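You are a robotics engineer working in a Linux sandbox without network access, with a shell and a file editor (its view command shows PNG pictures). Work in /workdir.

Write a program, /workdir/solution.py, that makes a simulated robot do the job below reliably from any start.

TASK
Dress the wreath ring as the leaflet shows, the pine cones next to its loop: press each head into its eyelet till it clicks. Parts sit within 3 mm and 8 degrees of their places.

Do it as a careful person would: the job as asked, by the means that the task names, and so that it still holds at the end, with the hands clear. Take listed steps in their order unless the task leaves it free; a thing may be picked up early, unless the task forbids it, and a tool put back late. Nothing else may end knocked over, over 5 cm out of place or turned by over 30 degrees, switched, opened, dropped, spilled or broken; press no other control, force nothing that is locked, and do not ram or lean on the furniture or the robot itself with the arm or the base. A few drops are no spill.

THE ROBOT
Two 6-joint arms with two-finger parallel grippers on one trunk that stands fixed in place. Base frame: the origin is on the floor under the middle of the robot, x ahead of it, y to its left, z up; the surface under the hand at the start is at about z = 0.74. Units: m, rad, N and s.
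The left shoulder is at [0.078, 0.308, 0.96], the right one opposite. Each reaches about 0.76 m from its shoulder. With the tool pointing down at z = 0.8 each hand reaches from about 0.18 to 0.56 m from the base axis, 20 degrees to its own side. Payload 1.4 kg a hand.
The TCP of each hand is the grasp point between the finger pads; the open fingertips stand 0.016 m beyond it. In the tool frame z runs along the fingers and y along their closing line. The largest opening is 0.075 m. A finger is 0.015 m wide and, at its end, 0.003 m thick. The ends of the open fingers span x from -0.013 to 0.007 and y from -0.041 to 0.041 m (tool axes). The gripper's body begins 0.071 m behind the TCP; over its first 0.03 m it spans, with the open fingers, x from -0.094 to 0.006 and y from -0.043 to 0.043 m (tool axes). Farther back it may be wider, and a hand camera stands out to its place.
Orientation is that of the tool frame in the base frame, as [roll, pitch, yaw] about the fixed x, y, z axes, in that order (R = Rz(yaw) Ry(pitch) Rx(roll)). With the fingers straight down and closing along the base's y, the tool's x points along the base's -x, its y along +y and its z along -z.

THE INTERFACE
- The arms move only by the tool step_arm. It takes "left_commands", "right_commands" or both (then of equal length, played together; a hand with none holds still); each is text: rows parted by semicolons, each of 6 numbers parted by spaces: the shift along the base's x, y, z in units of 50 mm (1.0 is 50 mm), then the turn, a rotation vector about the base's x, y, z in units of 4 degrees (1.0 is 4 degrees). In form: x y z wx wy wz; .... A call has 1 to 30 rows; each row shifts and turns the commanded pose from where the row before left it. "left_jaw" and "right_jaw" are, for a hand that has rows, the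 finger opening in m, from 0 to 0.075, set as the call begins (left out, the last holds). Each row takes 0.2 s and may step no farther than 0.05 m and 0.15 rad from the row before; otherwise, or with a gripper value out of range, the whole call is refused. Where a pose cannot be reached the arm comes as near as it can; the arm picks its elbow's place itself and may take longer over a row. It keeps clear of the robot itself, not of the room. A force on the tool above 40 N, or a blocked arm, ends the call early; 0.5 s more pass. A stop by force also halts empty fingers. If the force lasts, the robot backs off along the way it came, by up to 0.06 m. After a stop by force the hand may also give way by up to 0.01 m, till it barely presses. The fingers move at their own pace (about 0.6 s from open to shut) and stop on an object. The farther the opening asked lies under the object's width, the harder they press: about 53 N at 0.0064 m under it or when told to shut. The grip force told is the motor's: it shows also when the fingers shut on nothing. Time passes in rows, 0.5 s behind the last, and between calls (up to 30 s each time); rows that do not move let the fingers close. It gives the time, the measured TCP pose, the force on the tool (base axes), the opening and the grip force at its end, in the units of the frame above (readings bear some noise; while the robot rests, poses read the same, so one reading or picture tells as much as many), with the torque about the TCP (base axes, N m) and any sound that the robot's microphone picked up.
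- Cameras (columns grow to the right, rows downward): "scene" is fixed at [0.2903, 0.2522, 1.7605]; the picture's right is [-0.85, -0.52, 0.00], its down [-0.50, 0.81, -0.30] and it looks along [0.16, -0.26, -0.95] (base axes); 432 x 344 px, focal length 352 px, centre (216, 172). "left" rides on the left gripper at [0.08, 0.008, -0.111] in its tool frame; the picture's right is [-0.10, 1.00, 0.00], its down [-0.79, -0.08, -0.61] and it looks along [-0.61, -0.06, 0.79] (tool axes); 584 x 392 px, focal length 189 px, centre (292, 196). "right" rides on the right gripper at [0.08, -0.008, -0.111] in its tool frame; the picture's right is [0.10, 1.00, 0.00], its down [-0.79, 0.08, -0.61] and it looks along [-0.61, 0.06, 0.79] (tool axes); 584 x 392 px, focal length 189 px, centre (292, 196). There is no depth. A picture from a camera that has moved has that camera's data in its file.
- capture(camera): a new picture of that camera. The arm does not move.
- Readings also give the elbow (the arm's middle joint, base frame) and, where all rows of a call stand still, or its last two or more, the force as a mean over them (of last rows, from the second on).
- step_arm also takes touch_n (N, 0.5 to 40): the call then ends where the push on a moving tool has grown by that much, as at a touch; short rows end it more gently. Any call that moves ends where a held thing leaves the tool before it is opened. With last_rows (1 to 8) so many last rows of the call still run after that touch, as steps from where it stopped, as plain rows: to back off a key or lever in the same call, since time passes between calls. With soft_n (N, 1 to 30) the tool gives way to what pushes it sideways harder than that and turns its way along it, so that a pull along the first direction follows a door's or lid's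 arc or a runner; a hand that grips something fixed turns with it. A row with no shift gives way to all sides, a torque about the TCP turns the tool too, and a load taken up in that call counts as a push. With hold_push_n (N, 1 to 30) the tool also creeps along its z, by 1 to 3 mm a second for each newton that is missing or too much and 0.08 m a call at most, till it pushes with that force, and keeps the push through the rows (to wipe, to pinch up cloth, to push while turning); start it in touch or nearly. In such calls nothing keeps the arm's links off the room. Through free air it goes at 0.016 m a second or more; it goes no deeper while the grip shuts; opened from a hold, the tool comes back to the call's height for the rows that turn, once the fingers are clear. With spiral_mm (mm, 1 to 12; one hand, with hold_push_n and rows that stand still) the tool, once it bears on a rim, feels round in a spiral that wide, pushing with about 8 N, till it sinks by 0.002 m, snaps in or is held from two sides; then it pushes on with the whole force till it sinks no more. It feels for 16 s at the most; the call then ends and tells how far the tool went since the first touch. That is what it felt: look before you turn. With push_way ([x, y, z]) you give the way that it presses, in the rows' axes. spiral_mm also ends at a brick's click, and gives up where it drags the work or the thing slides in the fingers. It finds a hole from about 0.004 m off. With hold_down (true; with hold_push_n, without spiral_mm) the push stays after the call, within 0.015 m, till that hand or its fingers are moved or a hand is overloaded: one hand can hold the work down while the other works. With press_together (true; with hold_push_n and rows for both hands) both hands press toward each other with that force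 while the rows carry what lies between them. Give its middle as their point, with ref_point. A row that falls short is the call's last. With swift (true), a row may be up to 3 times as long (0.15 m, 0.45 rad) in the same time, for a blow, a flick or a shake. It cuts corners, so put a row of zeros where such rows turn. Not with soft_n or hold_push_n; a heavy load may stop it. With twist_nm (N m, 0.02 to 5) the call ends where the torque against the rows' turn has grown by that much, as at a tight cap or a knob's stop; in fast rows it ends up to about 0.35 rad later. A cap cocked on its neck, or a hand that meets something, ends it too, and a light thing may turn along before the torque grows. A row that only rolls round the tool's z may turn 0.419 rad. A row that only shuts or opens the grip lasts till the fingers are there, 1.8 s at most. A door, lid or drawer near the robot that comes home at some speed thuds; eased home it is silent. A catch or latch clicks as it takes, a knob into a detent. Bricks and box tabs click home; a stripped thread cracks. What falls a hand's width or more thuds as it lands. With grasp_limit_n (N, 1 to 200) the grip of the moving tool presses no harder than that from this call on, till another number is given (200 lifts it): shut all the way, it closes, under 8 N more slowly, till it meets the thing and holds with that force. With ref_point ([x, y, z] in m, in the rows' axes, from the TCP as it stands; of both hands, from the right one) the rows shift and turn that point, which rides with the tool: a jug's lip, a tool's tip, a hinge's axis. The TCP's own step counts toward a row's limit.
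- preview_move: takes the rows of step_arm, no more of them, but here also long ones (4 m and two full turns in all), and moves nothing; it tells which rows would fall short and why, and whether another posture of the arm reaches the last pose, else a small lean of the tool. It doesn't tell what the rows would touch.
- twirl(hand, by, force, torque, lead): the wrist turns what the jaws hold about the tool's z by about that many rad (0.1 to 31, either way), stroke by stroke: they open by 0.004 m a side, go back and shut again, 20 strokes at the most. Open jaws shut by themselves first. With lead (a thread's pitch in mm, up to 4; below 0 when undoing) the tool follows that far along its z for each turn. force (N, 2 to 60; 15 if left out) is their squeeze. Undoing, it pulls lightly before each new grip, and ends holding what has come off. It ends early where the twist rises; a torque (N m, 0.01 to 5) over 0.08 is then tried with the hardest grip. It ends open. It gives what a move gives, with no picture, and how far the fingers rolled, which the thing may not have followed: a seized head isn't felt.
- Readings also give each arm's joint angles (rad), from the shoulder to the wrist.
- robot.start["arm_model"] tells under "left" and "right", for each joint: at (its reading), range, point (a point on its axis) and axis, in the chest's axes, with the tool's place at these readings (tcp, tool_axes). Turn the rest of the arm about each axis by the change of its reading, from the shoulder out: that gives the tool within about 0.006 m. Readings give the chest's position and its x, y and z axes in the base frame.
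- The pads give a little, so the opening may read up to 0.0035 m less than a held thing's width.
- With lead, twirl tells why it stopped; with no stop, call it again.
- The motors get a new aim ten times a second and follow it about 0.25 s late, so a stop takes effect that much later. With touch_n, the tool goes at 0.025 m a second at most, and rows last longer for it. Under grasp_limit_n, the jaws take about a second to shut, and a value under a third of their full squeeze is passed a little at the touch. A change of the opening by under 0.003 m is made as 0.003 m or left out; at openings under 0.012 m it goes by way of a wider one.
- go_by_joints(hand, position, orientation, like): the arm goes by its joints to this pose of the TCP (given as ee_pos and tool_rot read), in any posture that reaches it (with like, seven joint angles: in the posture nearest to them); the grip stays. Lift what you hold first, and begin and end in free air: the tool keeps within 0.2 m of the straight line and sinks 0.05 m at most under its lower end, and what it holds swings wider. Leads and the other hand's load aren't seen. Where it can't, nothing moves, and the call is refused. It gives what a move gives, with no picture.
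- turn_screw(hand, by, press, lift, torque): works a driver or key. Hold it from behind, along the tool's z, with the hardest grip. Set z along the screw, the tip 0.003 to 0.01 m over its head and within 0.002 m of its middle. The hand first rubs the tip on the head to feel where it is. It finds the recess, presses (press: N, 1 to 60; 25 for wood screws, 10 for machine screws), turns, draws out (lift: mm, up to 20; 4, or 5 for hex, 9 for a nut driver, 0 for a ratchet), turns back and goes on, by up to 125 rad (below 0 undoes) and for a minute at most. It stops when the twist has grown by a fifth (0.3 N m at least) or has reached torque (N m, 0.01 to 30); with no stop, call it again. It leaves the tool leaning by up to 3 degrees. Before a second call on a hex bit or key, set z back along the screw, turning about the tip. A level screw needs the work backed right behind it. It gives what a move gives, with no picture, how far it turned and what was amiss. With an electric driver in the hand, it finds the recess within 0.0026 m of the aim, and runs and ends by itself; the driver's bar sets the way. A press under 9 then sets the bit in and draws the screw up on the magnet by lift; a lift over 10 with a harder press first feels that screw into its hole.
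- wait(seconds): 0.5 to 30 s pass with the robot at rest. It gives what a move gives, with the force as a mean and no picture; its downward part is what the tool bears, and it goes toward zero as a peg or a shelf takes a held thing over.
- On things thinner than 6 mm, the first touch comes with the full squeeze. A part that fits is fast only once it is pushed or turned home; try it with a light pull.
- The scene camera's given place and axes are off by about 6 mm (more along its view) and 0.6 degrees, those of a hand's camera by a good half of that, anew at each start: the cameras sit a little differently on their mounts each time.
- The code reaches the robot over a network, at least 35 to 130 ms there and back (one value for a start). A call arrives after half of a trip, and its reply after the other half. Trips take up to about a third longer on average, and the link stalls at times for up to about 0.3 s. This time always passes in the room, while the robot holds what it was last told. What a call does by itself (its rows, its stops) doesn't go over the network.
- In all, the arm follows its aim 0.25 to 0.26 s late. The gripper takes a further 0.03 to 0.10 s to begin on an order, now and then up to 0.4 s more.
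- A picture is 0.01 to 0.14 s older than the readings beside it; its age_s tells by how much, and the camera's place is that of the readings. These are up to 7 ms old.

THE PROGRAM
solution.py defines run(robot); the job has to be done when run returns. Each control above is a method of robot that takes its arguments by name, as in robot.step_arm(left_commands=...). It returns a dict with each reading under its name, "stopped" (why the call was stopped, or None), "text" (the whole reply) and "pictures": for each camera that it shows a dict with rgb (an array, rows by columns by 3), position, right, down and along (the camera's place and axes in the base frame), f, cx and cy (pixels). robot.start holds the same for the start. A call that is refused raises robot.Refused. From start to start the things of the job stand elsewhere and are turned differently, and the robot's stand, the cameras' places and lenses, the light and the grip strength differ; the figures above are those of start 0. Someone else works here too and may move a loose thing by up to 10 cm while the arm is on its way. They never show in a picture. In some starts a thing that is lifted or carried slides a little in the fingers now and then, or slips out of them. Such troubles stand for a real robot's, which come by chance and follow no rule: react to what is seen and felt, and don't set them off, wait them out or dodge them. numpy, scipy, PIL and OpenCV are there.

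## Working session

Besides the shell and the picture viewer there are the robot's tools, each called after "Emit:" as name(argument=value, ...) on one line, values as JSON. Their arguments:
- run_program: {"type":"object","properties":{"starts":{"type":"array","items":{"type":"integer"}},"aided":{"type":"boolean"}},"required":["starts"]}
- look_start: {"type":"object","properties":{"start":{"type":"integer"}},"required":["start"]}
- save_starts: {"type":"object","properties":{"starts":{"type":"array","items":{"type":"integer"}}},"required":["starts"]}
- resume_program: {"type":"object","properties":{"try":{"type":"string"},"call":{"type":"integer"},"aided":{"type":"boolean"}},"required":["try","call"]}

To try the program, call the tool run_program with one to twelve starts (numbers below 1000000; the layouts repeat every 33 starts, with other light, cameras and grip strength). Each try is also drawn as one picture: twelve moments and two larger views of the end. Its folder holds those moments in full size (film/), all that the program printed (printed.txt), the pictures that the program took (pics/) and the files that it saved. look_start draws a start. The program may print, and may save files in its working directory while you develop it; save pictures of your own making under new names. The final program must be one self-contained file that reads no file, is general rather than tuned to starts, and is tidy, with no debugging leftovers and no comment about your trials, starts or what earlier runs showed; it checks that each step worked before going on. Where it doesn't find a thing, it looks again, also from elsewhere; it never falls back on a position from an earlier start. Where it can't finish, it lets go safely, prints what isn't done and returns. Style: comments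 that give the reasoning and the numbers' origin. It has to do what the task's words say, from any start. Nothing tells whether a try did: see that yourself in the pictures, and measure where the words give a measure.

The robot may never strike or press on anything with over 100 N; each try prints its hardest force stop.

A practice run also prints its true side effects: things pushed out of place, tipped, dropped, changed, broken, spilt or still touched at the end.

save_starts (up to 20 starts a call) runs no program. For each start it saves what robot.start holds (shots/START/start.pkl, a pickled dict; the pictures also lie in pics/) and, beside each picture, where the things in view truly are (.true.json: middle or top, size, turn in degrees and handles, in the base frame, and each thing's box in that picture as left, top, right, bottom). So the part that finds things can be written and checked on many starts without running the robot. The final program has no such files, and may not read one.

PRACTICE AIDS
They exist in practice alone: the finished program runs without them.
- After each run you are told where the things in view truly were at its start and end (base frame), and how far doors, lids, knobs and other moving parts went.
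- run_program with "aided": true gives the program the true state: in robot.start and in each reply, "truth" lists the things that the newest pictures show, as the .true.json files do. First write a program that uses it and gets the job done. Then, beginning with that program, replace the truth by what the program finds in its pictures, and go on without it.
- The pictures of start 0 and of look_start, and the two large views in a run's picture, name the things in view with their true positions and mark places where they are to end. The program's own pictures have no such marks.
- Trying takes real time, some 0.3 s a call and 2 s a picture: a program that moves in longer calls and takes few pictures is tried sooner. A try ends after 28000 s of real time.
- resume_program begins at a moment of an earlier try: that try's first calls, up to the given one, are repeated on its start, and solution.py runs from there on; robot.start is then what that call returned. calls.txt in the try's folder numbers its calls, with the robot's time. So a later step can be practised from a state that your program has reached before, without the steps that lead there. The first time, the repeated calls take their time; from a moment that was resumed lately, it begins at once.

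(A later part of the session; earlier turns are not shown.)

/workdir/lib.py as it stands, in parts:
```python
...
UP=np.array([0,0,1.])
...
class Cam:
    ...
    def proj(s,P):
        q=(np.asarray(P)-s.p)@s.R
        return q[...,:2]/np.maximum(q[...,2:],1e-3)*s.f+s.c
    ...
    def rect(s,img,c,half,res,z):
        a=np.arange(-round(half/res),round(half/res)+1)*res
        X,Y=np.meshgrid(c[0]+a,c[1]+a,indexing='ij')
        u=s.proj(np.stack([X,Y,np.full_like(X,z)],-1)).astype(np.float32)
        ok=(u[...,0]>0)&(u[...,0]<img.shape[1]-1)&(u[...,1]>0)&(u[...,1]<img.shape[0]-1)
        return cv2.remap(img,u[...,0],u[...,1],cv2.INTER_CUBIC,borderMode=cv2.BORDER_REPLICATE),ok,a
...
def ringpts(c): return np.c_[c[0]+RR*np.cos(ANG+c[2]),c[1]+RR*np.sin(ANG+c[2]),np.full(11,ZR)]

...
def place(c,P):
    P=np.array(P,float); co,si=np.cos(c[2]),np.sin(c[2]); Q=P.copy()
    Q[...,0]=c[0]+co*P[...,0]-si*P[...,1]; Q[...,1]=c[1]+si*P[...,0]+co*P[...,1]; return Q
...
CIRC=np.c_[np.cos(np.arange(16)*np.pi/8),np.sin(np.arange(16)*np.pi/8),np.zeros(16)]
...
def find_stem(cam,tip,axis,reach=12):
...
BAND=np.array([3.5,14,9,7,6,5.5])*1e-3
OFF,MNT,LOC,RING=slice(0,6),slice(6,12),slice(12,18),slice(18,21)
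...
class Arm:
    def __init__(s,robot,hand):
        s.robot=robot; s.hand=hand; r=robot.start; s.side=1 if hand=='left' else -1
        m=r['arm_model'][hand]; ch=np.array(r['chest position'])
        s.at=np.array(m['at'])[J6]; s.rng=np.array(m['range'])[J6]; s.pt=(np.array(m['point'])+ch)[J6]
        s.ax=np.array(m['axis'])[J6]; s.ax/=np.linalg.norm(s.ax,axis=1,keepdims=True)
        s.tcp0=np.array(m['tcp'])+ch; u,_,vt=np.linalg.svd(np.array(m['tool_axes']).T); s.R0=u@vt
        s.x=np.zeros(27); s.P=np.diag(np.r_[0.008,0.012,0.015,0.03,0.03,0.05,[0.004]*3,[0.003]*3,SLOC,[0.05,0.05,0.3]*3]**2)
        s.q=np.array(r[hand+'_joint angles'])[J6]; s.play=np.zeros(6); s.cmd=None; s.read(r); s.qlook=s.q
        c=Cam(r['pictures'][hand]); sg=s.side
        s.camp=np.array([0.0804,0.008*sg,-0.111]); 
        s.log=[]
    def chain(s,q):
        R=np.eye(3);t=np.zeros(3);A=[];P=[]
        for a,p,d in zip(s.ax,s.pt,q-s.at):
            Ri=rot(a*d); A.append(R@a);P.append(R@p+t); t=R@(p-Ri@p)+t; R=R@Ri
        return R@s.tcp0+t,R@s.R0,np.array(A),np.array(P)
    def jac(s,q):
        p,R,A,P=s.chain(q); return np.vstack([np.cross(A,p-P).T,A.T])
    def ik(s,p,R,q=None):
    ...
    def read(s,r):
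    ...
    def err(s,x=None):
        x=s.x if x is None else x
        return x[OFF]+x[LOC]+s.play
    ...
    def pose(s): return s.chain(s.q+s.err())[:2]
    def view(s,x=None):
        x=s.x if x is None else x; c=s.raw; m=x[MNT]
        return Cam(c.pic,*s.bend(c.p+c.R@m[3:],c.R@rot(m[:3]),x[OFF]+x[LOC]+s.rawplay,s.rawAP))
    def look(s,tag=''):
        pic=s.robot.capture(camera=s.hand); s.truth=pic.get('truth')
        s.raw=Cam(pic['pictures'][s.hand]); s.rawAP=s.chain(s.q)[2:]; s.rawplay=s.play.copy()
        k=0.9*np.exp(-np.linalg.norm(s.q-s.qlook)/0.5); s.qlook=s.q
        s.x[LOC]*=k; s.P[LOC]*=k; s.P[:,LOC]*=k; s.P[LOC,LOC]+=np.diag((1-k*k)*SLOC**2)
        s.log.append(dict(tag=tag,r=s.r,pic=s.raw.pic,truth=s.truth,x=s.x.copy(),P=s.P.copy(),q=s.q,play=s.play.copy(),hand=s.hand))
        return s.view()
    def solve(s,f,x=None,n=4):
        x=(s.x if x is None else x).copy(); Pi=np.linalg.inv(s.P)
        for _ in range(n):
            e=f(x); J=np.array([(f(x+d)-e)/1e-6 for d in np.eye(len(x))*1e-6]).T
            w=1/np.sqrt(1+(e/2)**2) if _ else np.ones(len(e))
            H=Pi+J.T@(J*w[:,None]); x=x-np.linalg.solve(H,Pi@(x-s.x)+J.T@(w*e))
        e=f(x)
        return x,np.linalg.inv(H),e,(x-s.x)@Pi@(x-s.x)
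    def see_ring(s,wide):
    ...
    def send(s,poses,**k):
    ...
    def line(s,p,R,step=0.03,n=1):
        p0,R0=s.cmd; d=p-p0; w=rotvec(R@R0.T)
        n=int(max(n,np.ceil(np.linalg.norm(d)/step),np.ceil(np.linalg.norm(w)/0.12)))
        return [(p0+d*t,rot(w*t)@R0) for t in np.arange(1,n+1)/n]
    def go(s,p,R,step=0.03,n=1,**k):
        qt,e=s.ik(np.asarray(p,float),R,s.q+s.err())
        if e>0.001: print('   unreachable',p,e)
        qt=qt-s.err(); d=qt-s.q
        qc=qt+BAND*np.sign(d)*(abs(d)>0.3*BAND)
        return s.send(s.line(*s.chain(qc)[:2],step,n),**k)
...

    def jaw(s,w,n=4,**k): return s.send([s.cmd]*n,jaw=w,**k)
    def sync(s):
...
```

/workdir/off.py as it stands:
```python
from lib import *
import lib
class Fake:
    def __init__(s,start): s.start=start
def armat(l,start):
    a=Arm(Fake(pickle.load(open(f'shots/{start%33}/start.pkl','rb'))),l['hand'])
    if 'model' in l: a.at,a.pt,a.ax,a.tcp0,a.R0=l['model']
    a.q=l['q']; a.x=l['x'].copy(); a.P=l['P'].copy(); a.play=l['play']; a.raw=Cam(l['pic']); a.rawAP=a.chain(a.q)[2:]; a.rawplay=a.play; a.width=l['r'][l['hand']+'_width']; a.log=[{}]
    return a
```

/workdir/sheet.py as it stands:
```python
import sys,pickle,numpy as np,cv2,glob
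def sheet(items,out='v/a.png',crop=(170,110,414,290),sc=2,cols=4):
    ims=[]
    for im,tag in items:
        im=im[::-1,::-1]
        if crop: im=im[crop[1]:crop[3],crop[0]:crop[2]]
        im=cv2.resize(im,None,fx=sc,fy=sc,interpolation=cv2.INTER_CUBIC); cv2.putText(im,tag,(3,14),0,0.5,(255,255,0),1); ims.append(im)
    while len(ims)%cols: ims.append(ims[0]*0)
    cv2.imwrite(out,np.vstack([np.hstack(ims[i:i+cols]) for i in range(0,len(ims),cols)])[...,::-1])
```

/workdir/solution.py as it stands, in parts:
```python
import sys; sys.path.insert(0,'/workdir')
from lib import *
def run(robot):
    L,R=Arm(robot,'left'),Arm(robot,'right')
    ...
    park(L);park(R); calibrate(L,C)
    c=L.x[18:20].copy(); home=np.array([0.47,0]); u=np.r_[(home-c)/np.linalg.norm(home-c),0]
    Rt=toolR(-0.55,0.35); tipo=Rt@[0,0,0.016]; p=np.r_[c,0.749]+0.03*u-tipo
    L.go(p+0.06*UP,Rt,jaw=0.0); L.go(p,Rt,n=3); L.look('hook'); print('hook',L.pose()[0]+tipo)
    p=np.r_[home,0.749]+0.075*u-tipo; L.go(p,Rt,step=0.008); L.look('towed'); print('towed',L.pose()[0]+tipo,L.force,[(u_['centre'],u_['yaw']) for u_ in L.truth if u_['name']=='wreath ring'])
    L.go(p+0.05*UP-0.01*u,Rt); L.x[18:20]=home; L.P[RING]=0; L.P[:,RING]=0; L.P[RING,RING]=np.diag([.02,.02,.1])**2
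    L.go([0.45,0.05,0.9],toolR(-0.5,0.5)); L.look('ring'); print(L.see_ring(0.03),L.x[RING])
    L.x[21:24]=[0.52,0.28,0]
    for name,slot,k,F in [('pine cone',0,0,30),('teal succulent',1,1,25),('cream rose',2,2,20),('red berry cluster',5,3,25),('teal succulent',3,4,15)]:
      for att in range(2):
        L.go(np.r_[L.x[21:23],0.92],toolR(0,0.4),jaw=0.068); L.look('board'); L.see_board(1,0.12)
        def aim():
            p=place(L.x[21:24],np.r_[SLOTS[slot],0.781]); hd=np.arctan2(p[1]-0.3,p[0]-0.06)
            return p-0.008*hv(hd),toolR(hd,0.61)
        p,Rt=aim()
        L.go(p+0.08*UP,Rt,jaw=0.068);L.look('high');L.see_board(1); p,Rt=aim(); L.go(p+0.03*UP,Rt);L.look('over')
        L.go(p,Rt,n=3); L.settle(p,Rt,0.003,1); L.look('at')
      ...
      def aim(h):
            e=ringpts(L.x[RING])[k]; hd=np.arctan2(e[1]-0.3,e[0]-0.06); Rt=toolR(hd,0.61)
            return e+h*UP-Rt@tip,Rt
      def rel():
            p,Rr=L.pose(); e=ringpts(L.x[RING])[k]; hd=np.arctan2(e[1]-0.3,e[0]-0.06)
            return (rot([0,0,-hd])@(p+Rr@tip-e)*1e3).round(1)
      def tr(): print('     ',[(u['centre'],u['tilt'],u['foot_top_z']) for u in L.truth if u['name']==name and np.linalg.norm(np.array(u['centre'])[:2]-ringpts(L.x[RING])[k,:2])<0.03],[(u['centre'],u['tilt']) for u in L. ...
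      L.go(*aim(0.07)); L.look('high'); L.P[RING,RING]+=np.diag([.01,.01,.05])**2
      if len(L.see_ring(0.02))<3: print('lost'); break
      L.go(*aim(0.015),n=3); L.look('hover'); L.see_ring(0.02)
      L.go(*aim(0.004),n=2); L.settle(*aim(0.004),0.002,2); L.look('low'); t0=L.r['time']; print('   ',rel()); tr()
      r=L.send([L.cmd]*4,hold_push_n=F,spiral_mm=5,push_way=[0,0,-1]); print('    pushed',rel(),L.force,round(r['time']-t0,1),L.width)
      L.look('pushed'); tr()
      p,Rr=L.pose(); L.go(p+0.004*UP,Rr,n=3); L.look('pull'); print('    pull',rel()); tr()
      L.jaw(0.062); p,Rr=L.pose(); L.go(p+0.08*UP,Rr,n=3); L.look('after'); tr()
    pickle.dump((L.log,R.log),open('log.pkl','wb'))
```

View /workdir/v/a.png

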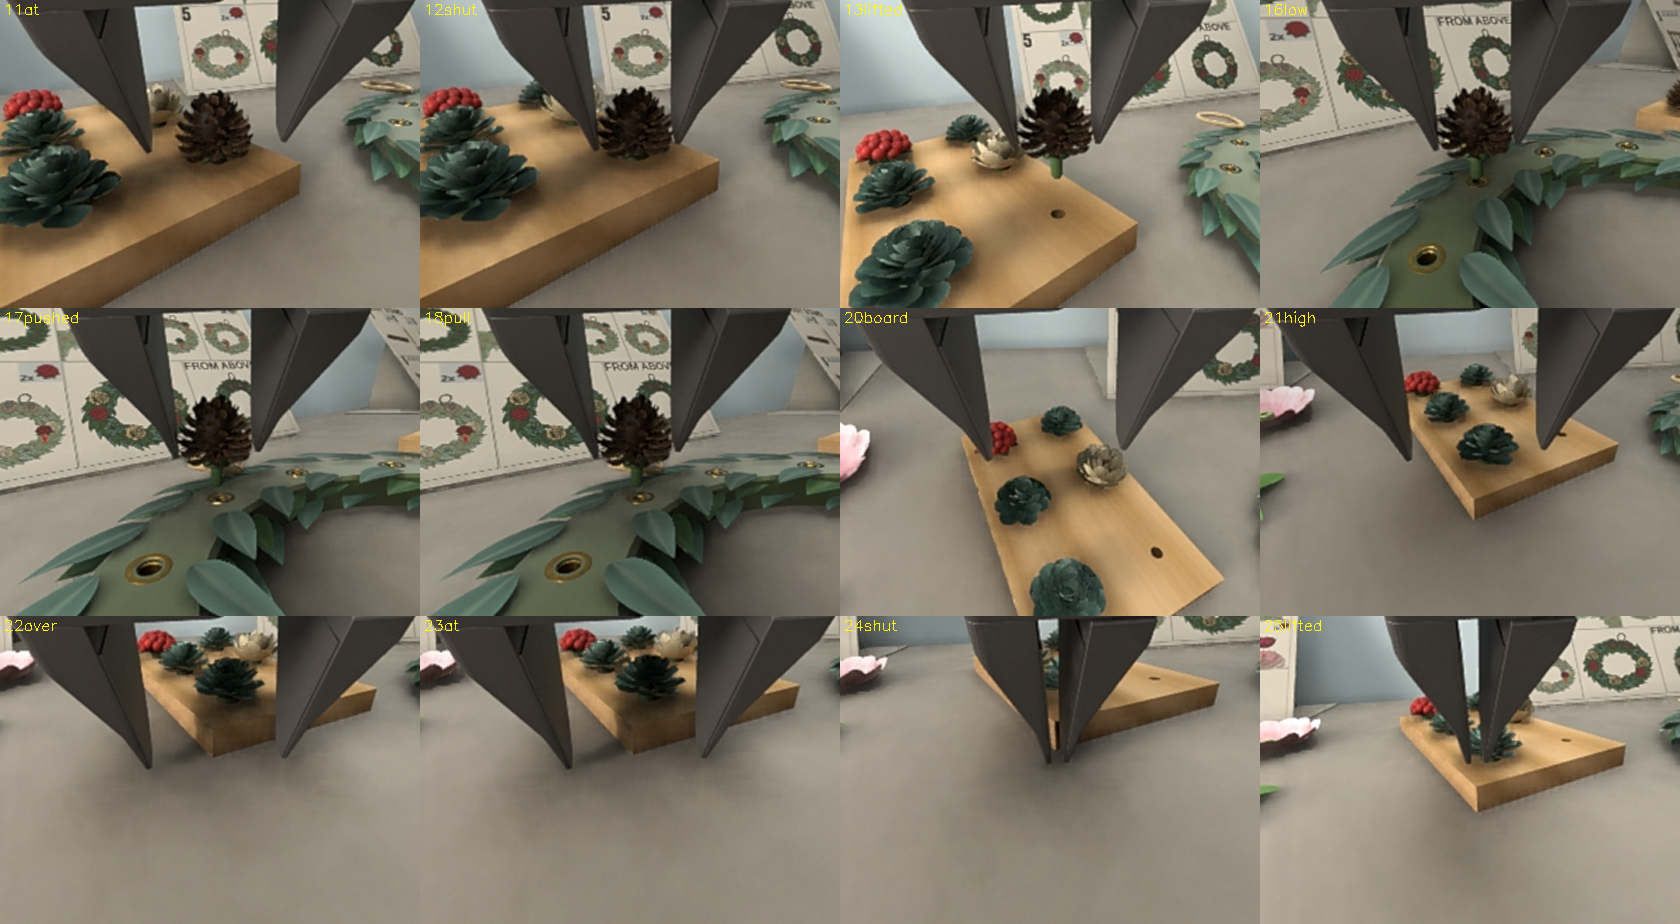

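```bash
cd /workdir && python3 - <<'E'
s=open('lib.py').read()
s=s.replace("    def jaw(s,w","""    def drive(s,qc,n=1,still=0,**k):
        q0=s.ik(*s.cmd)[0]
        return s.send([s.chain(q0+(qc-q0)*t)[:2] for t in np.r_[np.arange(1,n+1)/n,np.ones(still)]],**k)
    def point(s,tip):
        p,R,A,P=s.chain(s.q+s.err()); t=p+R@tip
        return t,np.cross(A,t-P).T
    def landing(s,tip):
        t,J=s.point(tip); v=J[:,1]/J[2,1]
        return (t-v*(t[2]-ZR+0.001))[:2],(J-np.outer(v,J[2]))[:2]
    def fine(s,tip,e,tol=0.0006,tries=5):
        for i in range(tries+1):
            l,J=s.landing(tip); d=e[:2]-l
            if V: print('     fine',(d*1e3).round(1),round((s.point(tip)[0][2]-ZR)*1e3,1))
            if np.linalg.norm(d)<tol or i==tries: return np.linalg.norm(d)
            dq=np.zeros(6); dq[3:5]=np.linalg.solve(J[:,3:5],d)
            dq[3:5]*=np.linalg.norm(J[:,3:5],axis=0)*abs(dq[3:5])>0.6*tol
            q0=s.q; s.drive(s.q+dq+np.sign(dq)*BAND)
            if V: print('        want',dq[3:5]*1e3,'got',((s.q-q0)*1e3).round(1))
    def jaw(s,w""")
open('lib.py','w').write(s)
s=open('solution.py').read()
i=s.index("      L.go(*aim(0.015),n=3)")
s=s[:i]+"""      L.go(*aim(0.012),n=3); L.look('hover'); L.see_ring(0.02); e=ringpts(L.x[RING])[k]
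      print('   hover',rel(),find_stem(Cam(L.raw.pic,cg.p,cg.R),tipw,UP))
      lib.V=1; L.fine(tip,e); lib.V=0; L.look('low'); tr()
      t,J=L.point(tip); qc=L.q.copy(); d=-(t[2]-ZR+0.005)/J[2,1]; qc[1]+=d+np.sign(d)*BAND[1]; L.drive(qc,3); print('    land',rel(),L.force); L.look('land')
      if rel()[2]<-2:
        p,Rr=L.pose(); L.go(e-0.012*UP-Rr@tip,Rr,n=3); print('    in',rel(),L.force); L.look('in'); tr()
        KP=np.array([80,80,80,10,10,10.]); q0=L.q.copy()
        for F in (5,10,15,20,25,30,35):
            t,J=L.point(tip); qc=L.q+J.T@(-F*UP)/KP; r=L.drive(qc,2,2)
            tau=L.jac(L.q).T@np.r_[L.force,r['left_wrist_torque']]
            print('    F',F,rel(),L.force,((qc-L.q)*1e3).round(0),tau.round(2),((L.q-q0)*1e3).round(0))
            if r['stopped'] or 'click' in r['text']: print(r['text']); break
        L.drive(L.q,3); L.look('pushed'); tr()
      L.jaw(0.062); p,Rr=L.pose(); L.go(p+0.08*UP,Rr,n=3); L.look('after'); tr()
    pickle.dump((L.log,R.log),open('log.pkl','wb'))
"""
s=s.replace("from lib import *","from lib import *\nimport lib").replace(",('red berry cluster',5,3,25),('teal succulent',3,4,15)","")
open('solution.py','w').write(s)
E
```

```text
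(no output)
```

Emit:
run_program(starts=[2], aided=true)

```text
start 2: the program ran to its end; ended at 102 s after 112 calls; force stops 0; side effects: none; picture: runs/013_start2/film.png
truly, at the start (base frame, m): wreath ring middle [0.567, 0.012, 0.753], turned -87.0 degrees; cream rose middle [0.601, 0.249, 0.766], turned 42.0 degrees; teal succulent middle [0.501, 0.293, 0.765], turned -69.0 degrees; red berry cluster middle [0.4, -0.277, 0.766], turned 173.0 degrees; cream rose middle [0.395, -0.201, 0.766], turned 136.0 degrees; teal succulent middle [0.478, -0.272, 0.765], turned -113.0 degrees; pine cone middle [0.528, 0.221, 0.77], turned -32.0 degrees; pine cone middle [0.551, -0.191, 0.77], turned -76.0 degrees; teal succulent middle [0.674, 0.276, 0.765], turned 116.0 degrees; cream rose middle [0.473, -0.196, 0.766], turned -150.0 degrees; red berry cluster middle [0.647, 0.347, 0.766], turned 79.0 degrees; teal succulent middle [0.574, 0.32, 0.765], turned 5.0 degrees; small leaf ring middle [0.488, 0.487, 0.751], turned -44.0 degrees; drilled board middle [0.476, -0.234, 0.749], turned -86.0 degrees; medium petal ring middle [0.49, 0.624, 0.754], turned 25.0 degrees; drilled board middle [0.587, 0.284, 0.749], turned -69.0 degrees
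truly, at the end (base frame, m): wreath ring middle [0.49, 0.003, 0.753], turned -87.0 degrees; cream rose middle [0.493, 0.104, 0.773], turned 23.0 degrees; teal succulent middle [0.535, 0.089, 0.775], turned -101.0 degrees; red berry cluster middle [0.4, -0.277, 0.766], turned 173.0 degrees; cream rose middle [0.395, -0.201, 0.766], turned 136.0 degrees; teal succulent middle [0.478, -0.272, 0.765], turned -113.0 degrees; pine cone middle [0.571, 0.037, 0.77], turned -49.0 degrees; pine cone middle [0.551, -0.191, 0.77], turned -76.0 degrees; teal succulent middle [0.674, 0.276, 0.765], turned 115.0 degrees; cream rose middle [0.473, -0.196, 0.766], turned -150.0 degrees; red berry cluster middle [0.648, 0.347, 0.766], turned 78.0 degrees; teal succulent middle [0.574, 0.321, 0.765], turned 4.0 degrees; drilled board middle [0.476, -0.234, 0.749], turned -86.0 degrees; drilled board middle [0.587, 0.285, 0.749], turned -70.0 degrees; square post middle [0.514, -0.482, 0.751], turned -90.0 degrees; square post middle [0.514, -0.54, 0.751], turned -90.0 degrees
_wrist_torque: [-0.01, -0.04, -0.01]
right_width: 0.075
right_finger_force: 0.1
right_joint angles: [-0.002, -0.182, 0.0, 2.142, 0.679, 1.58, -0.002]
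right_elbow: [0.0318, -0.3002, 1.2201]
left joints allow a turn about the tool's z of: [2.094, -2.094]
chest position: [-0.0002, -0.0, 0.96]
chest axes: [[1.0, 0.0, 0.0], [0.0, 1.0, 0.0], [0.0, 0.0, 1.0]]
heard: snap
stops so far: 1
stopped in row 4 (left hand): the arm was blocked; the commanded pose is now the measured one
      [([0.571, 0.037, 0.771], 1, [0.744, 0.797])] [([0.49, 0.003, 0.753], 0)]
      [([0.571, 0.037, 0.77], 0, [0.744, 0.797])] [([0.49, 0.003, 0.753], 0)]
  board coarse 1.0053551 [0.5821 0.2801 0.3491]
teal succulent 25 stem [287.0312 168.8237] 0.02 [15.0114  0.3062  0.    ] 0.0465
   hover [-9.5  0.6  3.2] (array([288.0312, 164.4237]), np.float64(0.16908717807785512))
     fine [ 9.9 -5.3] 3.2
        want [-53.6526  -3.0232] got [  1.6   0.6  -2.  -22.6   2.5   2.1]
     fine [ 5.2 -2.8] 6.4
        want [-28.8234  -0.    ] got [-3.8 -1.1  1.6 -4.6 -3.7 -2.3]
     fine [ 5.1 -1.9] 7.0
        want [-26.481    1.9535] got [  1.5  -0.    3.5 -13.4  11.1   2.8]
     fine [ 2.5 -3.2] 7.5
        want [-17.7751  -8.6199] got [ 1.8 -0.1  0.2 -0.1 -0.1 -0.2]
     fine [ 2.5 -3.2] 7.5
        want [-17.9256  -8.5155] got [ -0.8   1.6  -2.5   2.9 -10.5  -0.7]
     fine [ 3.4 -1.2] 7.2
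      [([0.524, 0.092, 0.785], 2, [0.763, 0.807])] [([0.49, 0.003, 0.753], 0)]
    land [-4.7  0.2 -1.1] [-3.7  1.4  4.5]
      [([0.523, 0.093, 0.779], 1, [0.758, 0.8])] [([0.49, 0.003, 0.753], 0)]
  board coarse 1.0724303 [0.5817 0.28   0.3491]
  few edges
cream rose 20 stem [284.5459 160.9916] 0.0 [2.8247 0.3571 0.    ] 0.0459
   hover [-9.2  1.1  3.1] (array([285.6459, 160.8916]), np.float64(0.29516237773119447))
     fine [ 9.5 -5.8] 3.1
        want [-52.987   -5.8183] got [  0.2   0.    1.7 -32.7  -6.3   1. ]
     fine [ 4.4 -1.8] 6.2
        want [-23.2455   0.    ] got [ 1.2  0.3 -0.5  0.1  5.9 -1.4]
     fine [ 4.  -2.4] 6.1
        want [-22.6834  -2.2703] got [ 0.5  0.3 -0.4  0.2  0.3  0.4]
     fine [ 4.  -2.2] 6.1
        want [-22.2497  -0.    ] got [ 0.1 -0.5  2.1 -3.6  5.   0.1]
     fine [ 3.4 -3. ] 6.1
        want [-21.5885  -6.2616] got [ 1.   1.   2.1 -8.1  0.2  1.6]
     fine [ 2.7 -2.1] 6.0
      [([0.483, 0.107, 0.787], 3, [0.763, 0.81])] [([0.49, 0.003, 0.753], 0)]
    land [-3.9  0.9 -1.5] [-2.1  2.2  3.9]
      [([0.493, 0.104, 0.773], 28, [0.737, 0.808])] [([0.49, 0.003, 0.753], 0)]
```

```bash
cd /workdir && cut -c1-220 runs/013_start2/printed.txt | head -75
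```

```text
left calib [ -0.0264   5.0519   7.0108  27.9722 -16.1578  -0.3779   4.3266  -0.4082  -1.0111   2.2882  -2.0441   6.0323] [7.9602 6.7633 9.1024 4.1309 3.2481 7.0679 2.5754 3.4656 3.6913 0.9069 0.9232 0.9635]
hook [0.51   0.0024 0.7478]
towed [ 0.405  -0.0077  0.7495] [ 2.1 -0.8  0.3] [([0.49, 0.004, 0.753], -87.0)]
[np.int64(0), np.int64(1), np.int64(2), np.int64(6), np.int64(7), np.int64(8), np.int64(9), np.int64(10)] [ 0.4629 -0.      0.0525]
  board coarse 1.2588364 [0.58   0.28   0.3491]
pine cone 30 stem [286.5613 156.1072] 0.19 [-0.0731 -1.9718  0.    ] 0.0402
   hover [-2.7 -2.4  7.4] (array([288.1613, 159.1072]), np.float64(0.2464789235081235))
     fine [ 6.1 -0.6] 7.4
        want [-25.9823  11.8616] got [ -2.    0.2  -0.7 -28.6   7.8  -1.6]
     fine [-0.7  0.2] 10.7
        want [ 3.5649 -0.    ] got [1.7 0.2 0.7 4.2 1.  1.3]
     fine [ 0.2 -0.4] 9.9
      [([0.572, 0.037, 0.794], 2, [0.767, 0.821])] [([0.489, 0.004, 0.753], 0)]
    land [-0.2 -0.2 -4.9] [-0.2  0.5  0.7]
    in [  0.1  -0.7 -12.7] [-1.9  2.1  1.3]
      [([0.57, 0.038, 0.772], 1, [0.745, 0.799])] [([0.489, 0.005, 0.753], 0)]
    F 5 [ -1.   -1.1 -14.2] [-1.1  1.   4.5] [-0. 30. 25. 47.  1. -0.] [-0.21 -2.29 -1.11 -0.25  0.1  -0.03] [ 0.  4. -5.  8. -1.  0.]
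    F 10 [ -2.1  -1.7 -15.9] [-0.2  1.1  8.8] [-1. 63. 47. 99.  2. -2.] [-0.5  -4.81 -2.83 -0.91  0.11  0.  ] [  1.   9. -10.  15.  -3.   3.]
    F 15 [ -4.8  -2.1 -18.7] [-0.3  0.3 13.6] [  2.  98.  62. 150.   3.   0.] [-0.07 -7.45 -4.48 -1.45  0.02  0.01] [ -1.  13. -10.  22.  -6.   2.]
   ! stopped in row 4 (left hand): the arm was blocked; the commanded pose is now the measured one ['heard: snap', 'stopped in row 4 (left hand): the arm was blocked; the commanded pose is now the measured one']
    F 20 [  1.7  -3.6 -13.8] [-0.5  0.7 -0.4] [  1. 138.  87. 219.  10.  -3.] [-0.21  0.23  0.27  0.09 -0.16  0.13] [ -2.  10. -15.   7. -14.   4.]
time: 49.8
left_ee_pos: [0.5618, 0.0337, 0.786]
left_tool_rot: [3.138, 0.637, 2.658]
left_wrist_force: [-0.5, 0.7, -0.4]
left_mean force: [-2.53, 1.69, 19.61]
left_wrist_torque: [-0.29, 0.02, -0.01]
left_width: 0.0402
left_finger_force: 58.6
left_joint angles: [0.49, 0.942, 0.0, 1.319, 0.244, 1.58, 0.005]
left_elbow: [0.2659, 0.19, 1.1149]
right_ee_pos: [0.3593, -0.3018, 0.9504]
right_tool_rot: [-3.131, 0.503, -3.14]
right_wrist_force: [-1.0, 0.1, -0.4]
right_mean force: [0.18, 0.13, -0.2]
right_wrist_torque: [-0.01, -0.04, -0.01]
right_width: 0.075
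right_finger_force: 0.1
right_joint angles: [-0.002, -0.182, 0.0, 2.142, 0.679, 1.58, -0.002]
right_elbow: [0.0318, -0.3002, 1.2201]
left joints allow a turn about the tool's z of: [2.094, -2.094]
chest position: [-0.0002, -0.0, 0.96]
chest axes: [[1.0, 0.0, 0.0], [0.0, 1.0, 0.0], [0.0, 0.0, 1.0]]
heard: snap
stops so far: 1
stopped in row 4 (left hand): the arm was blocked; the commanded pose is now the measured one
      [([0.571, 0.037, 0.771], 1, [0.744, 0.797])] [([0.49, 0.003, 0.753], 0)]
      [([0.571, 0.037, 0.77], 0, [0.744, 0.797])] [([0.49, 0.003, 0.753], 0)]
  board coarse 1.0053551 [0.5821 0.2801 0.3491]
teal succulent 25 stem [287.0312 168.8237] 0.02 [15.0114  0.3062  0.    ] 0.0465
   hover [-9.5  0.6  3.2] (array([288.0312, 164.4237]), np.float64(0.16908717807785512))
     fine [ 9.9 -5.3] 3.2
        want [-53.6526  -3.0232] got [  1.6   0.6  -2.  -22.6   2.5   2.1]
     fine [ 5.2 -2.8] 6.4
        want [-28.8234  -0.    ] got [-3.8 -1.1  1.6 -4.6 -3.7 -2.3]
     fine [ 5.1 -1.9] 7.0
        want [-26.481    1.9535] got [  1.5  -0.    3.5 -13.4  11.1   2.8]
     fine [ 2.5 -3.2] 7.5
        want [-17.7751  -8.6199] got [ 1.8 -0.1  0.2 -0.1 -0.1 -0.2]
     fine [ 2.5 -3.2] 7.5
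        want [-17.9256  -8.5155] got [ -0.8   1.6  -2.5   2.9 -10.5  -0.7]
     fine [ 3.4 -1.2] 7.2
      [([0.524, 0.092, 0.785], 2, [0.763, 0.807])] [([0.49, 0.003, 0.753], 0)]
    land [-4.7  0.2 -1.1] [-3.7  1.4  4.5]
      [([0.523, 0.093, 0.779], 1, [0.758, 0.8])] [([0.49, 0.003, 0.753], 0)]
  board coarse 1.0724303 [0.5817 0.28   0.3491]
  few edges
cream rose 20 stem [284.5459 160.9916] 0.0 [2.8247 0.3571 0.    ] 0.0459
   hover [-9.2  1.1  3.1] (array([285.6459, 160.8916]), np.float64(0.29516237773119447))
     fine [ 9.5 -5.8] 3.1
        want [-52.987   -5.8183] got [  0.2   0.    1.7 -32.7  -6.3   1. ]
     fine [ 4.4 -1.8] 6.2
        want [-23.2455   0.    ] got [ 1.2  0.3 -0.5  0.1  5.9 -1.4]
     fine [ 4.  -2.4] 6.1
        want [-22.6834  -2.2703] got [ 0.5  0.3 -0.4  0.2  0.3  0.4]
```

```bash
cd /workdir && cat > t.py <<'E'
from sheet import *
from lib import *
L,R=pickle.load(open('runs/013_start2/log.pkl','rb'))
I=[i for i,l in enumerate(L) if l['tag'] in('at','shut','lifted','hover','low','land')]
sheet([(L[i]['pic']['rgb'],str(i)+L[i]['tag']) for i in I],crop=(232,160,362,270),sc=2.2,cols=6)
E
python3 t.py
```

```text
(no output)
```

View /workdir/v/a.png

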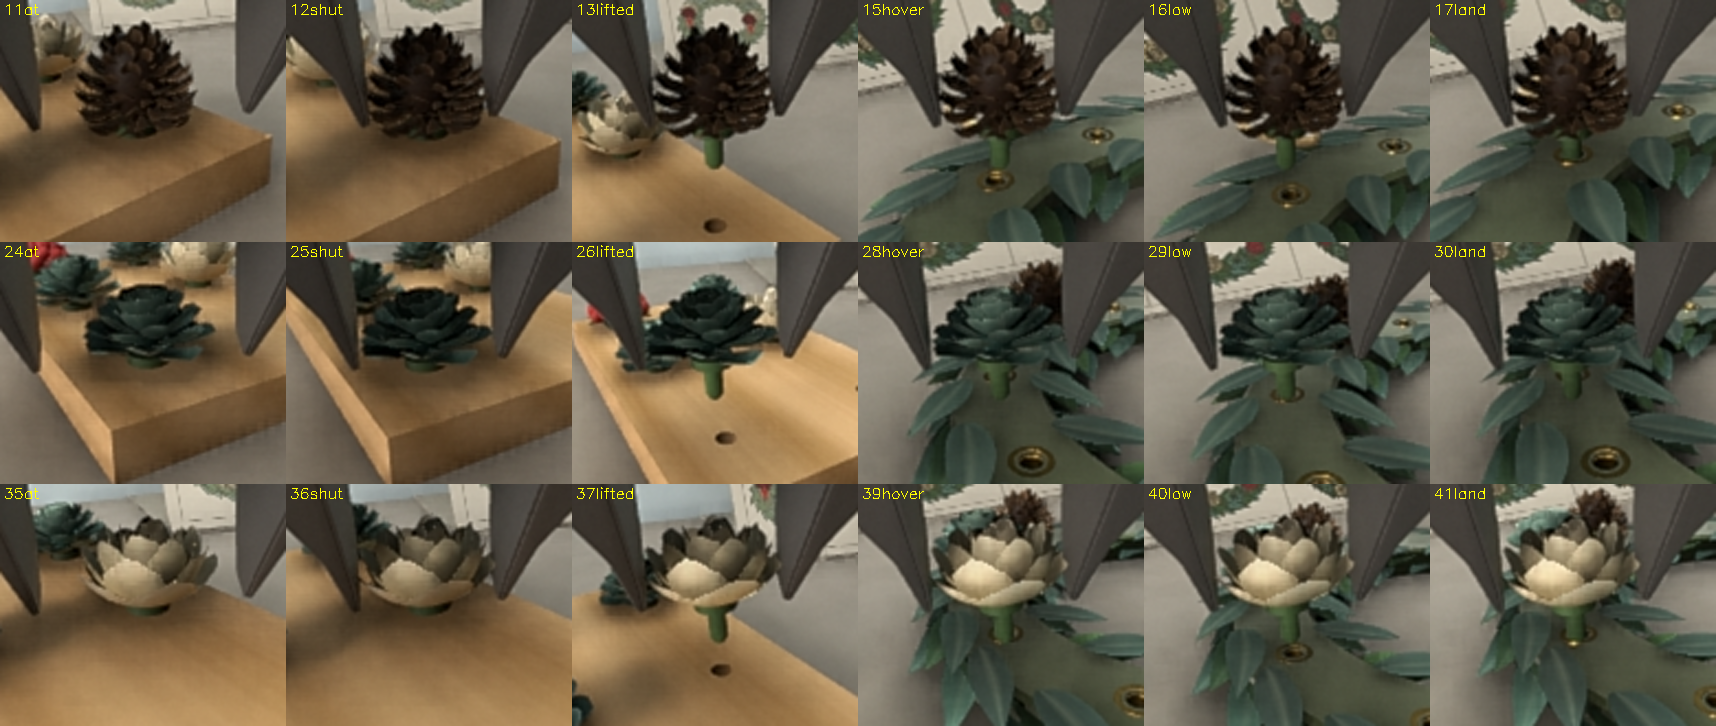

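```bash
cd /workdir && cat > t.py <<'E'
from lib import *
ims=[]
for s in range(0,33,3):
    d=pickle.load(open(f'shots/{s}/start.pkl','rb')); c=Cam(d['pictures']['scene'])
    print(s,c.p,c.f,c.rgb.shape)
    top,ok,a=c.rect(c.rgb,[0.55,0],0.56,0.002,0.755)
    t=(top*ok[...,None])[::-1,::-1][130:-110].copy(); cv2.putText(t,str(s),(3,14),0,0.5,(255,255,0),1); ims.append(t)
ims.append(ims[0]*0)
cv2.imwrite('v/a.png',np.vstack([np.hstack(ims[i:i+3]) for i in range(0,12,3)])[...,::-1])
E
python3 t.py
```

```text
0 [0.2903 0.2522 1.7605] 351.6 (344, 432, 3)
3 [0.1713 0.4823 1.6282] 440.4 (344, 432, 3)
6 [ 0.3439 -0.6342  1.4927] 410.3 (344, 432, 3)
9 [ 0.066  -0.5138  1.6311] 424.5 (344, 432, 3)
12 [-0.096  -1.254   1.8372] 472.6 (344, 432, 3)
15 [ 0.3144 -0.6766  1.6092] 454.0 (344, 432, 3)
18 [0.3364 0.5482 1.5555] 353.7 (344, 432, 3)
21 [0.0973 0.9604 1.6161] 472.6 (344, 432, 3)
24 [0.3924 0.7321 1.3301] 369.1 (344, 432, 3)
27 [ 0.2972 -0.6207  1.6497] 437.8 (344, 432, 3)
30 [-0.0637 -0.5139  1.8953] 472.6 (344, 432, 3)
```

View /workdir/v/a.png

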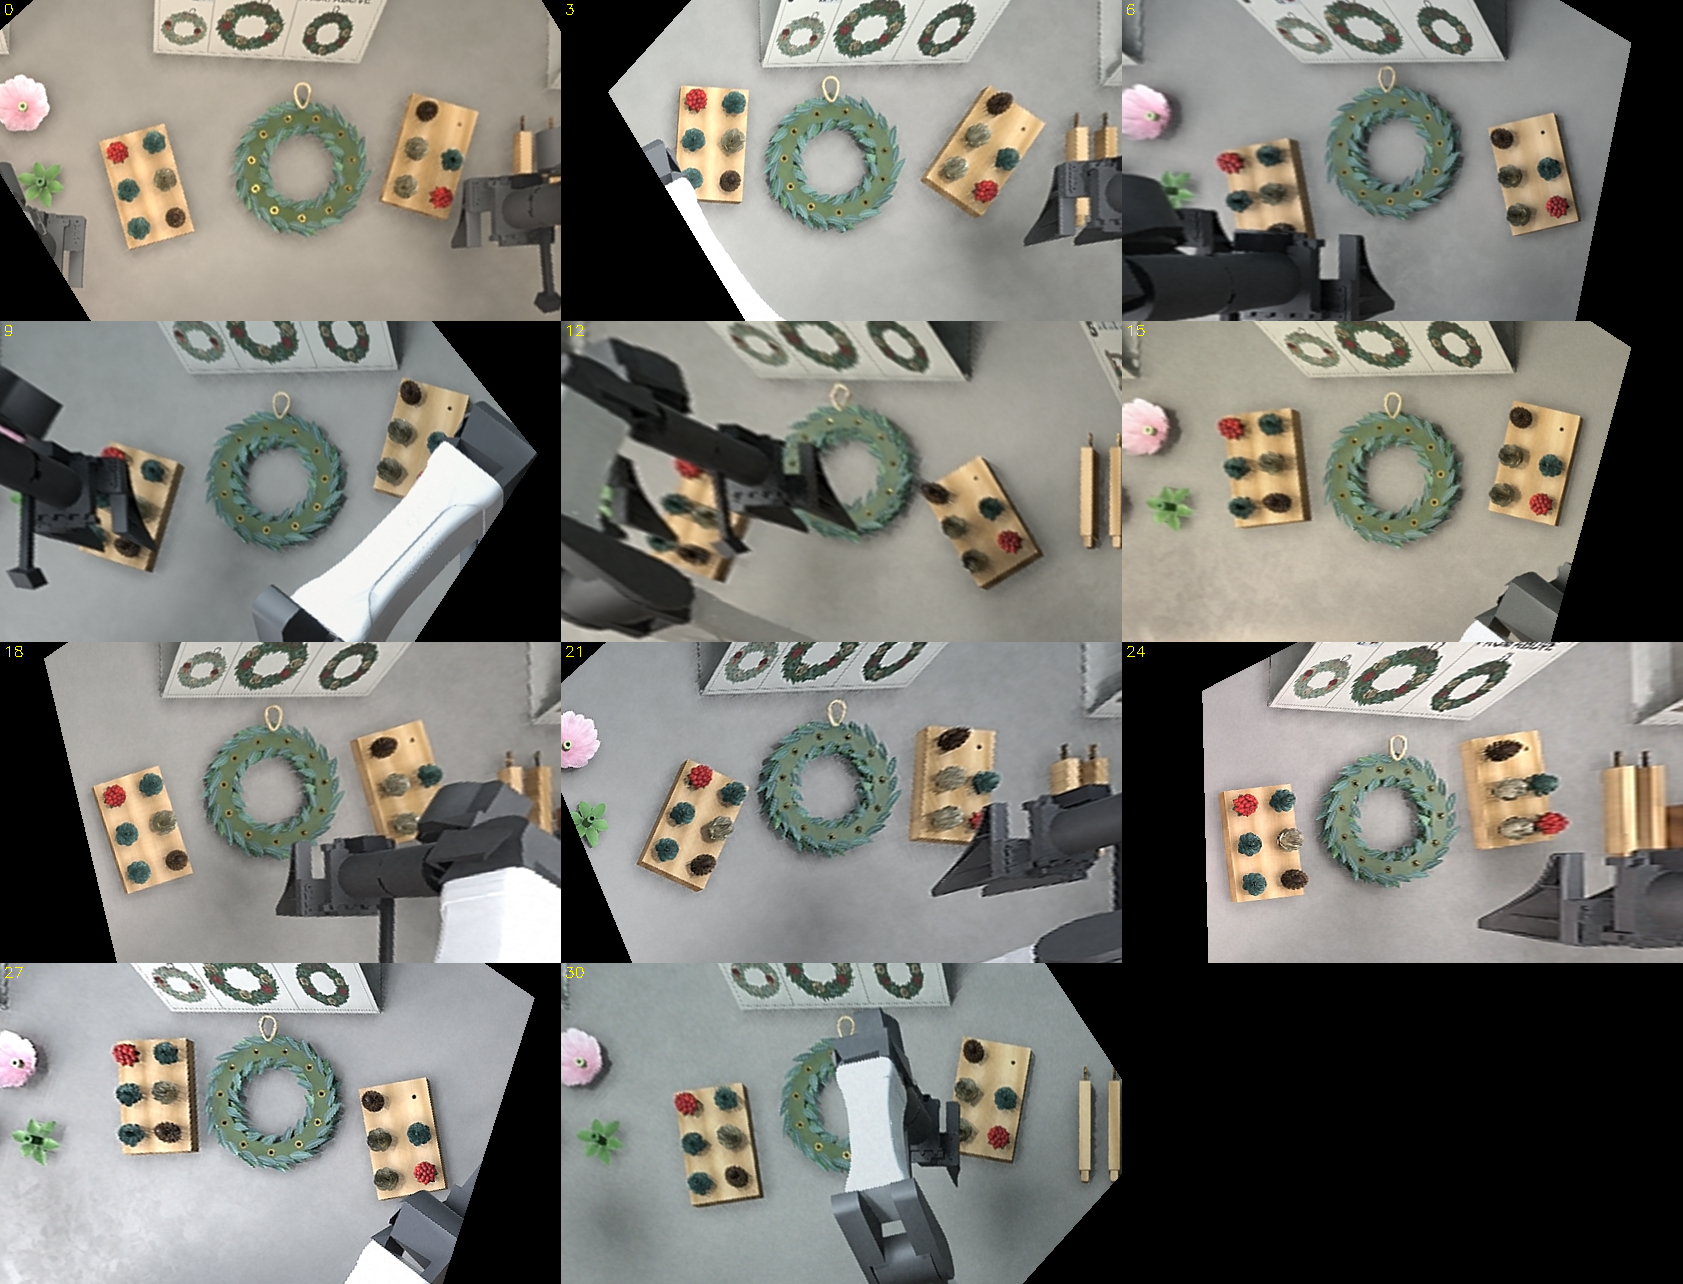

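```bash
cd /workdir && cat > t.py <<'E'
from lib import *
import json,collections
S=collections.defaultdict(list); pts=[]
for s in range(33):
    d=pickle.load(open(f'shots/{s}/start.pkl','rb'))
    for h in('left','right'):
        c=Cam(d['pictures'][h]); T=json.load(open(f'shots/{s}/pics/000_{h}.true.json'))['things']
        top,ok,a=c.rect(c.rgb.astype(np.float32),[0.5,c.p[1]*0.7],0.22,0.004,0.74)
        px=np.log(np.maximum(top[ok],0)+4); px=px[px[:,1]>np.log(70)]; tab=np.median(px,0)
        S['table'].append(np.r_[tab[0]-tab[1],tab[1]-tab[2],tab[1]])
        L=np.log(c.rgb+4.)-tab; F=np.stack([L[...,0]-L[...,1],L[...,1]-L[...,2],L[...,1]],-1)
        for t in T:
            l,u,r,b=t['box']
            if t['name'] in('pine cone','cream rose','teal succulent','red berry cluster') and l>2 and r<580 and u>2 and b<175:
                w,hh=r-l,b-u; f=F[u+hh//4:b-hh//4+1,l+w//4:r-w//4+1].reshape(-1,3); S[t['name']].append(np.r_[np.median(f,0),f[:,2].std()]); pts.append((t['name'],f))
for k,v in S.items():
    v=np.array(v); print(k,len(v),'\n',np.percentile(v,[0,5,50,95,100],axis=0).T.round(2))
im=np.full((700,1400,3),255,np.uint8); col={'pine cone':(0,0,0),'cream rose':(0,160,220),'teal succulent':(160,130,0),'red berry cluster':(0,0,255)}
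for k,f in pts:
    for p in f[::3]:
        cv2.circle(im,(int(250+p[0]*300),int(450-p[1]*400)),1,col[k]); cv2.circle(im,(int(950+p[0]*300),int(150-p[2]*200)),1,col[k])
cv2.line(im,(250,0),(250,700),(0,0,0));cv2.line(im,(0,450),(700,450),(0,0,0));cv2.line(im,(950,0),(950,700),(0,0,0));cv2.line(im,(700,150),(1400,150),(0,0,0))
cv2.imwrite('v/a.png',im)
E
python3 t.py
```

```text
Traceback (most recent call last):
  File "/workdir/t.py", line 13, in <module>
    l,u,r,b=t['box']
            ~^^^^^^^
KeyError: 'box'
```

```bash
cd /workdir && sed -i "s/l,u,r,b=t\['box'\]/l,u,r,b=t.get('box',[0,0,0,0])/" t.py && python3 t.py
```

```text
table 66 
 [[-0.05 -0.03  0.03  0.11  0.21]
 [-0.01  0.01  0.07  0.15  0.21]
 [ 4.74  4.84  5.04  5.18  5.26]]
red berry cluster 6 
 [[ 1.    1.    1.03  1.12  1.13]
 [-0.07 -0.07 -0.04 -0.02 -0.01]
 [-1.47 -1.45 -1.28 -1.13 -1.11]
 [ 0.29  0.31  0.49  0.74  0.78]]
teal succulent 9 
 [[-0.33 -0.33 -0.31 -0.29 -0.29]
 [ 0.01  0.01  0.01  0.02  0.02]
 [-1.1  -1.05 -0.93 -0.84 -0.84]
 [ 0.25  0.26  0.37  0.4   0.4 ]]
pine cone 11 
 [[ 0.17  0.17  0.21  0.22  0.22]
 [ 0.11  0.12  0.16  0.18  0.18]
 [-1.77 -1.72 -1.22 -1.1  -1.09]
 [ 0.29  0.3   0.43  0.55  0.57]]
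cream rose 5 
 [[ 0.04  0.04  0.04  0.05  0.05]
 [ 0.18  0.18  0.19  0.21  0.22]
 [-0.94 -0.94 -0.8  -0.73 -0.73]
 [ 0.19  0.21  0.33  0.39  0.39]]
```

View /workdir/v/a.png

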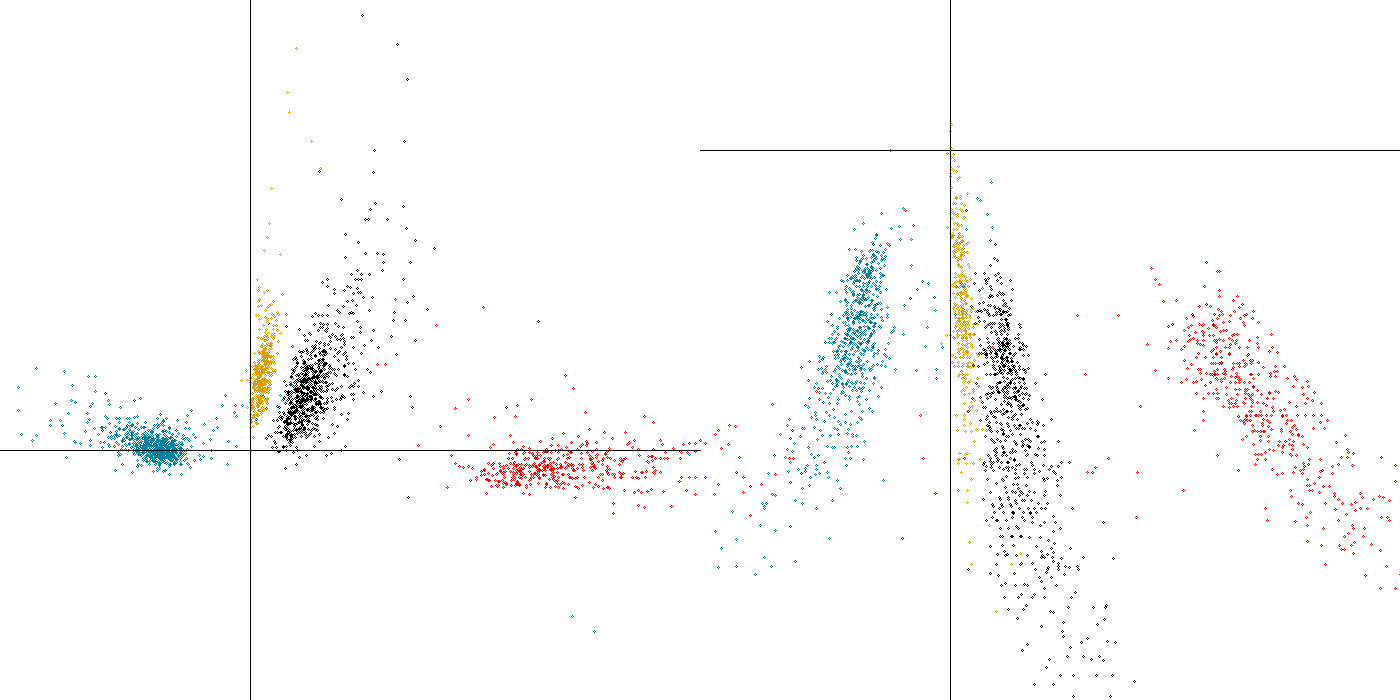

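```bash
cd /workdir && cat > t.py <<'E'
from off import *
import collections
def samp(F,cam,P):
    u=cam.proj(P).astype(np.float32).reshape(-1,1,2); return cv2.remap(F,u[...,0],u[...,1],cv2.INTER_LINEAR).reshape(-1,3)
ims=[]
for run,st in[('009_start1',1),('013_start2',2)]:
    L,R=pickle.load(open(f'runs/{run}/log.pkl','rb')); S=collections.defaultdict(list)
    for l in L:
        a=armat(l,st); c=a.view(); Lg=np.log(c.rgb+4.).astype(np.float32); F=np.stack([Lg[...,0]-Lg[...,1],Lg[...,1]-Lg[...,2],Lg[...,1]],-1)
        if l['tag']=='cal':
            x=a.x[RING]; S['table'].append(samp(F,c,place(x,np.vstack([CIRC*0.03+UP*0.74,CIRC*0.01+UP*0.74]))))
            S['band'].append(samp(F,c,ringpts(x+[0,0,0.285])[[1,2,3,4,5,6,7,8]])); S['leaf'].append(samp(F,c,place(x,CIRC[3:14]*0.128+UP*0.758)))
            S['finger'].append(F[280:300,270:320].reshape(-1,3)); print('table',np.median(S['table'][-1],0),np.median(S['finger'][-1],0))
            t,ok,_=c.rect(c.rgb,x,0.19,0.001,0.752); ims.append(cv2.warpAffine(t,cv2.getRotationMatrix2D((190,190),-np.degrees(x[2]),1),(381,381))[::-1,::-1][:130])
        if l['tag']=='board' and len(S['wood'])<2:
            S['wood'].append(samp(F,c,place(a.x[21:24],[[x,y,0.758] for x in np.arange(-0.1,0.1,0.01) for y in(0,)])))
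        if l['tag']=='lifted' and l['r']['left_width']>0.03: S['stem'].append(F[162:166,285:289].reshape(-1,3))
    tab=np.median(np.vstack(S['table']),0)
    for k,v in S.items(): print(run,k,np.percentile(np.vstack(v)-tab,[10,50,90],axis=0).T.round(2).tolist())
cv2.imwrite('v/a.png',np.vstack([np.hstack(ims[:4]),np.hstack(ims[5:9])])[...,::-1])
E
python3 t.py
```

```text
table [0.0228 0.066  4.8831] [0.066  0.0674 3.7842]
table [0.0199 0.0672 4.6751] [0.0619 0.087  3.8501]
table [0.0208 0.0549 5.0569] [0.069  0.0953 3.6889]
table [0.0197 0.059  5.0472] [0.0755 0.0625 3.8918]
table [0.0192 0.0617 4.9492] [0.0606 0.0817 3.8501]
009_start1 table [[-0.01, 0.0, 0.01], [-0.01, -0.0, 0.01], [-0.28, -0.0, 0.15]]
009_start1 band [[-0.15, -0.13, -0.09], [0.07, 0.17, 0.27], [-0.61, -0.16, 0.14]]
009_start1 leaf [[-0.3, -0.17, -0.01], [-0.02, 0.0, 0.14], [-1.19, -0.14, 0.09]]
009_start1 finger [[-0.02, 0.04, 0.11], [-0.06, 0.02, 0.1], [-2.38, -1.14, 0.26]]
009_start1 wood [[0.12, 0.15, 0.18], [0.19, 0.25, 0.27], [-0.62, 0.05, 0.17]]
009_start1 stem [[0.11, 0.15, 0.3], [0.18, 0.24, 0.57], [-1.71, -0.89, 0.14]]
table [0.0486 0.1134 4.8149] [0.0533 0.071  4.2905]
table [0.0536 0.1166 4.7023] [0.0582 0.0876 4.1109]
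table [0.0461 0.1075 5.0051] [0.0531 0.0834 3.989 ]
table [0.047  0.108  4.9307] [0.0572 0.0642 4.4188]
table [0.0484 0.1134 4.8631] [0.058  0.0788 4.1897]
013_start2 table [[-0.01, 0.0, 0.01], [-0.01, 0.0, 0.01], [-0.19, 0.0, 0.16]]
013_start2 band [[-0.17, -0.14, -0.1], [0.07, 0.17, 0.28], [-0.35, -0.11, 0.14]]
013_start2 leaf [[-0.3, -0.19, -0.05], [-0.02, 0.01, 0.07], [-0.58, -0.17, 0.03]]
013_start2 finger [[-0.11, 0.01, 0.03], [-0.1, -0.03, -0.0], [-0.91, -0.55, 0.39]]
013_start2 wood [[0.12, 0.15, 0.16], [0.18, 0.24, 0.27], [-0.65, 0.06, 0.2]]
013_start2 stem [[-0.28, -0.25, -0.13], [0.41, 0.44, 0.49], [-0.78, -0.47, -0.35]]
```

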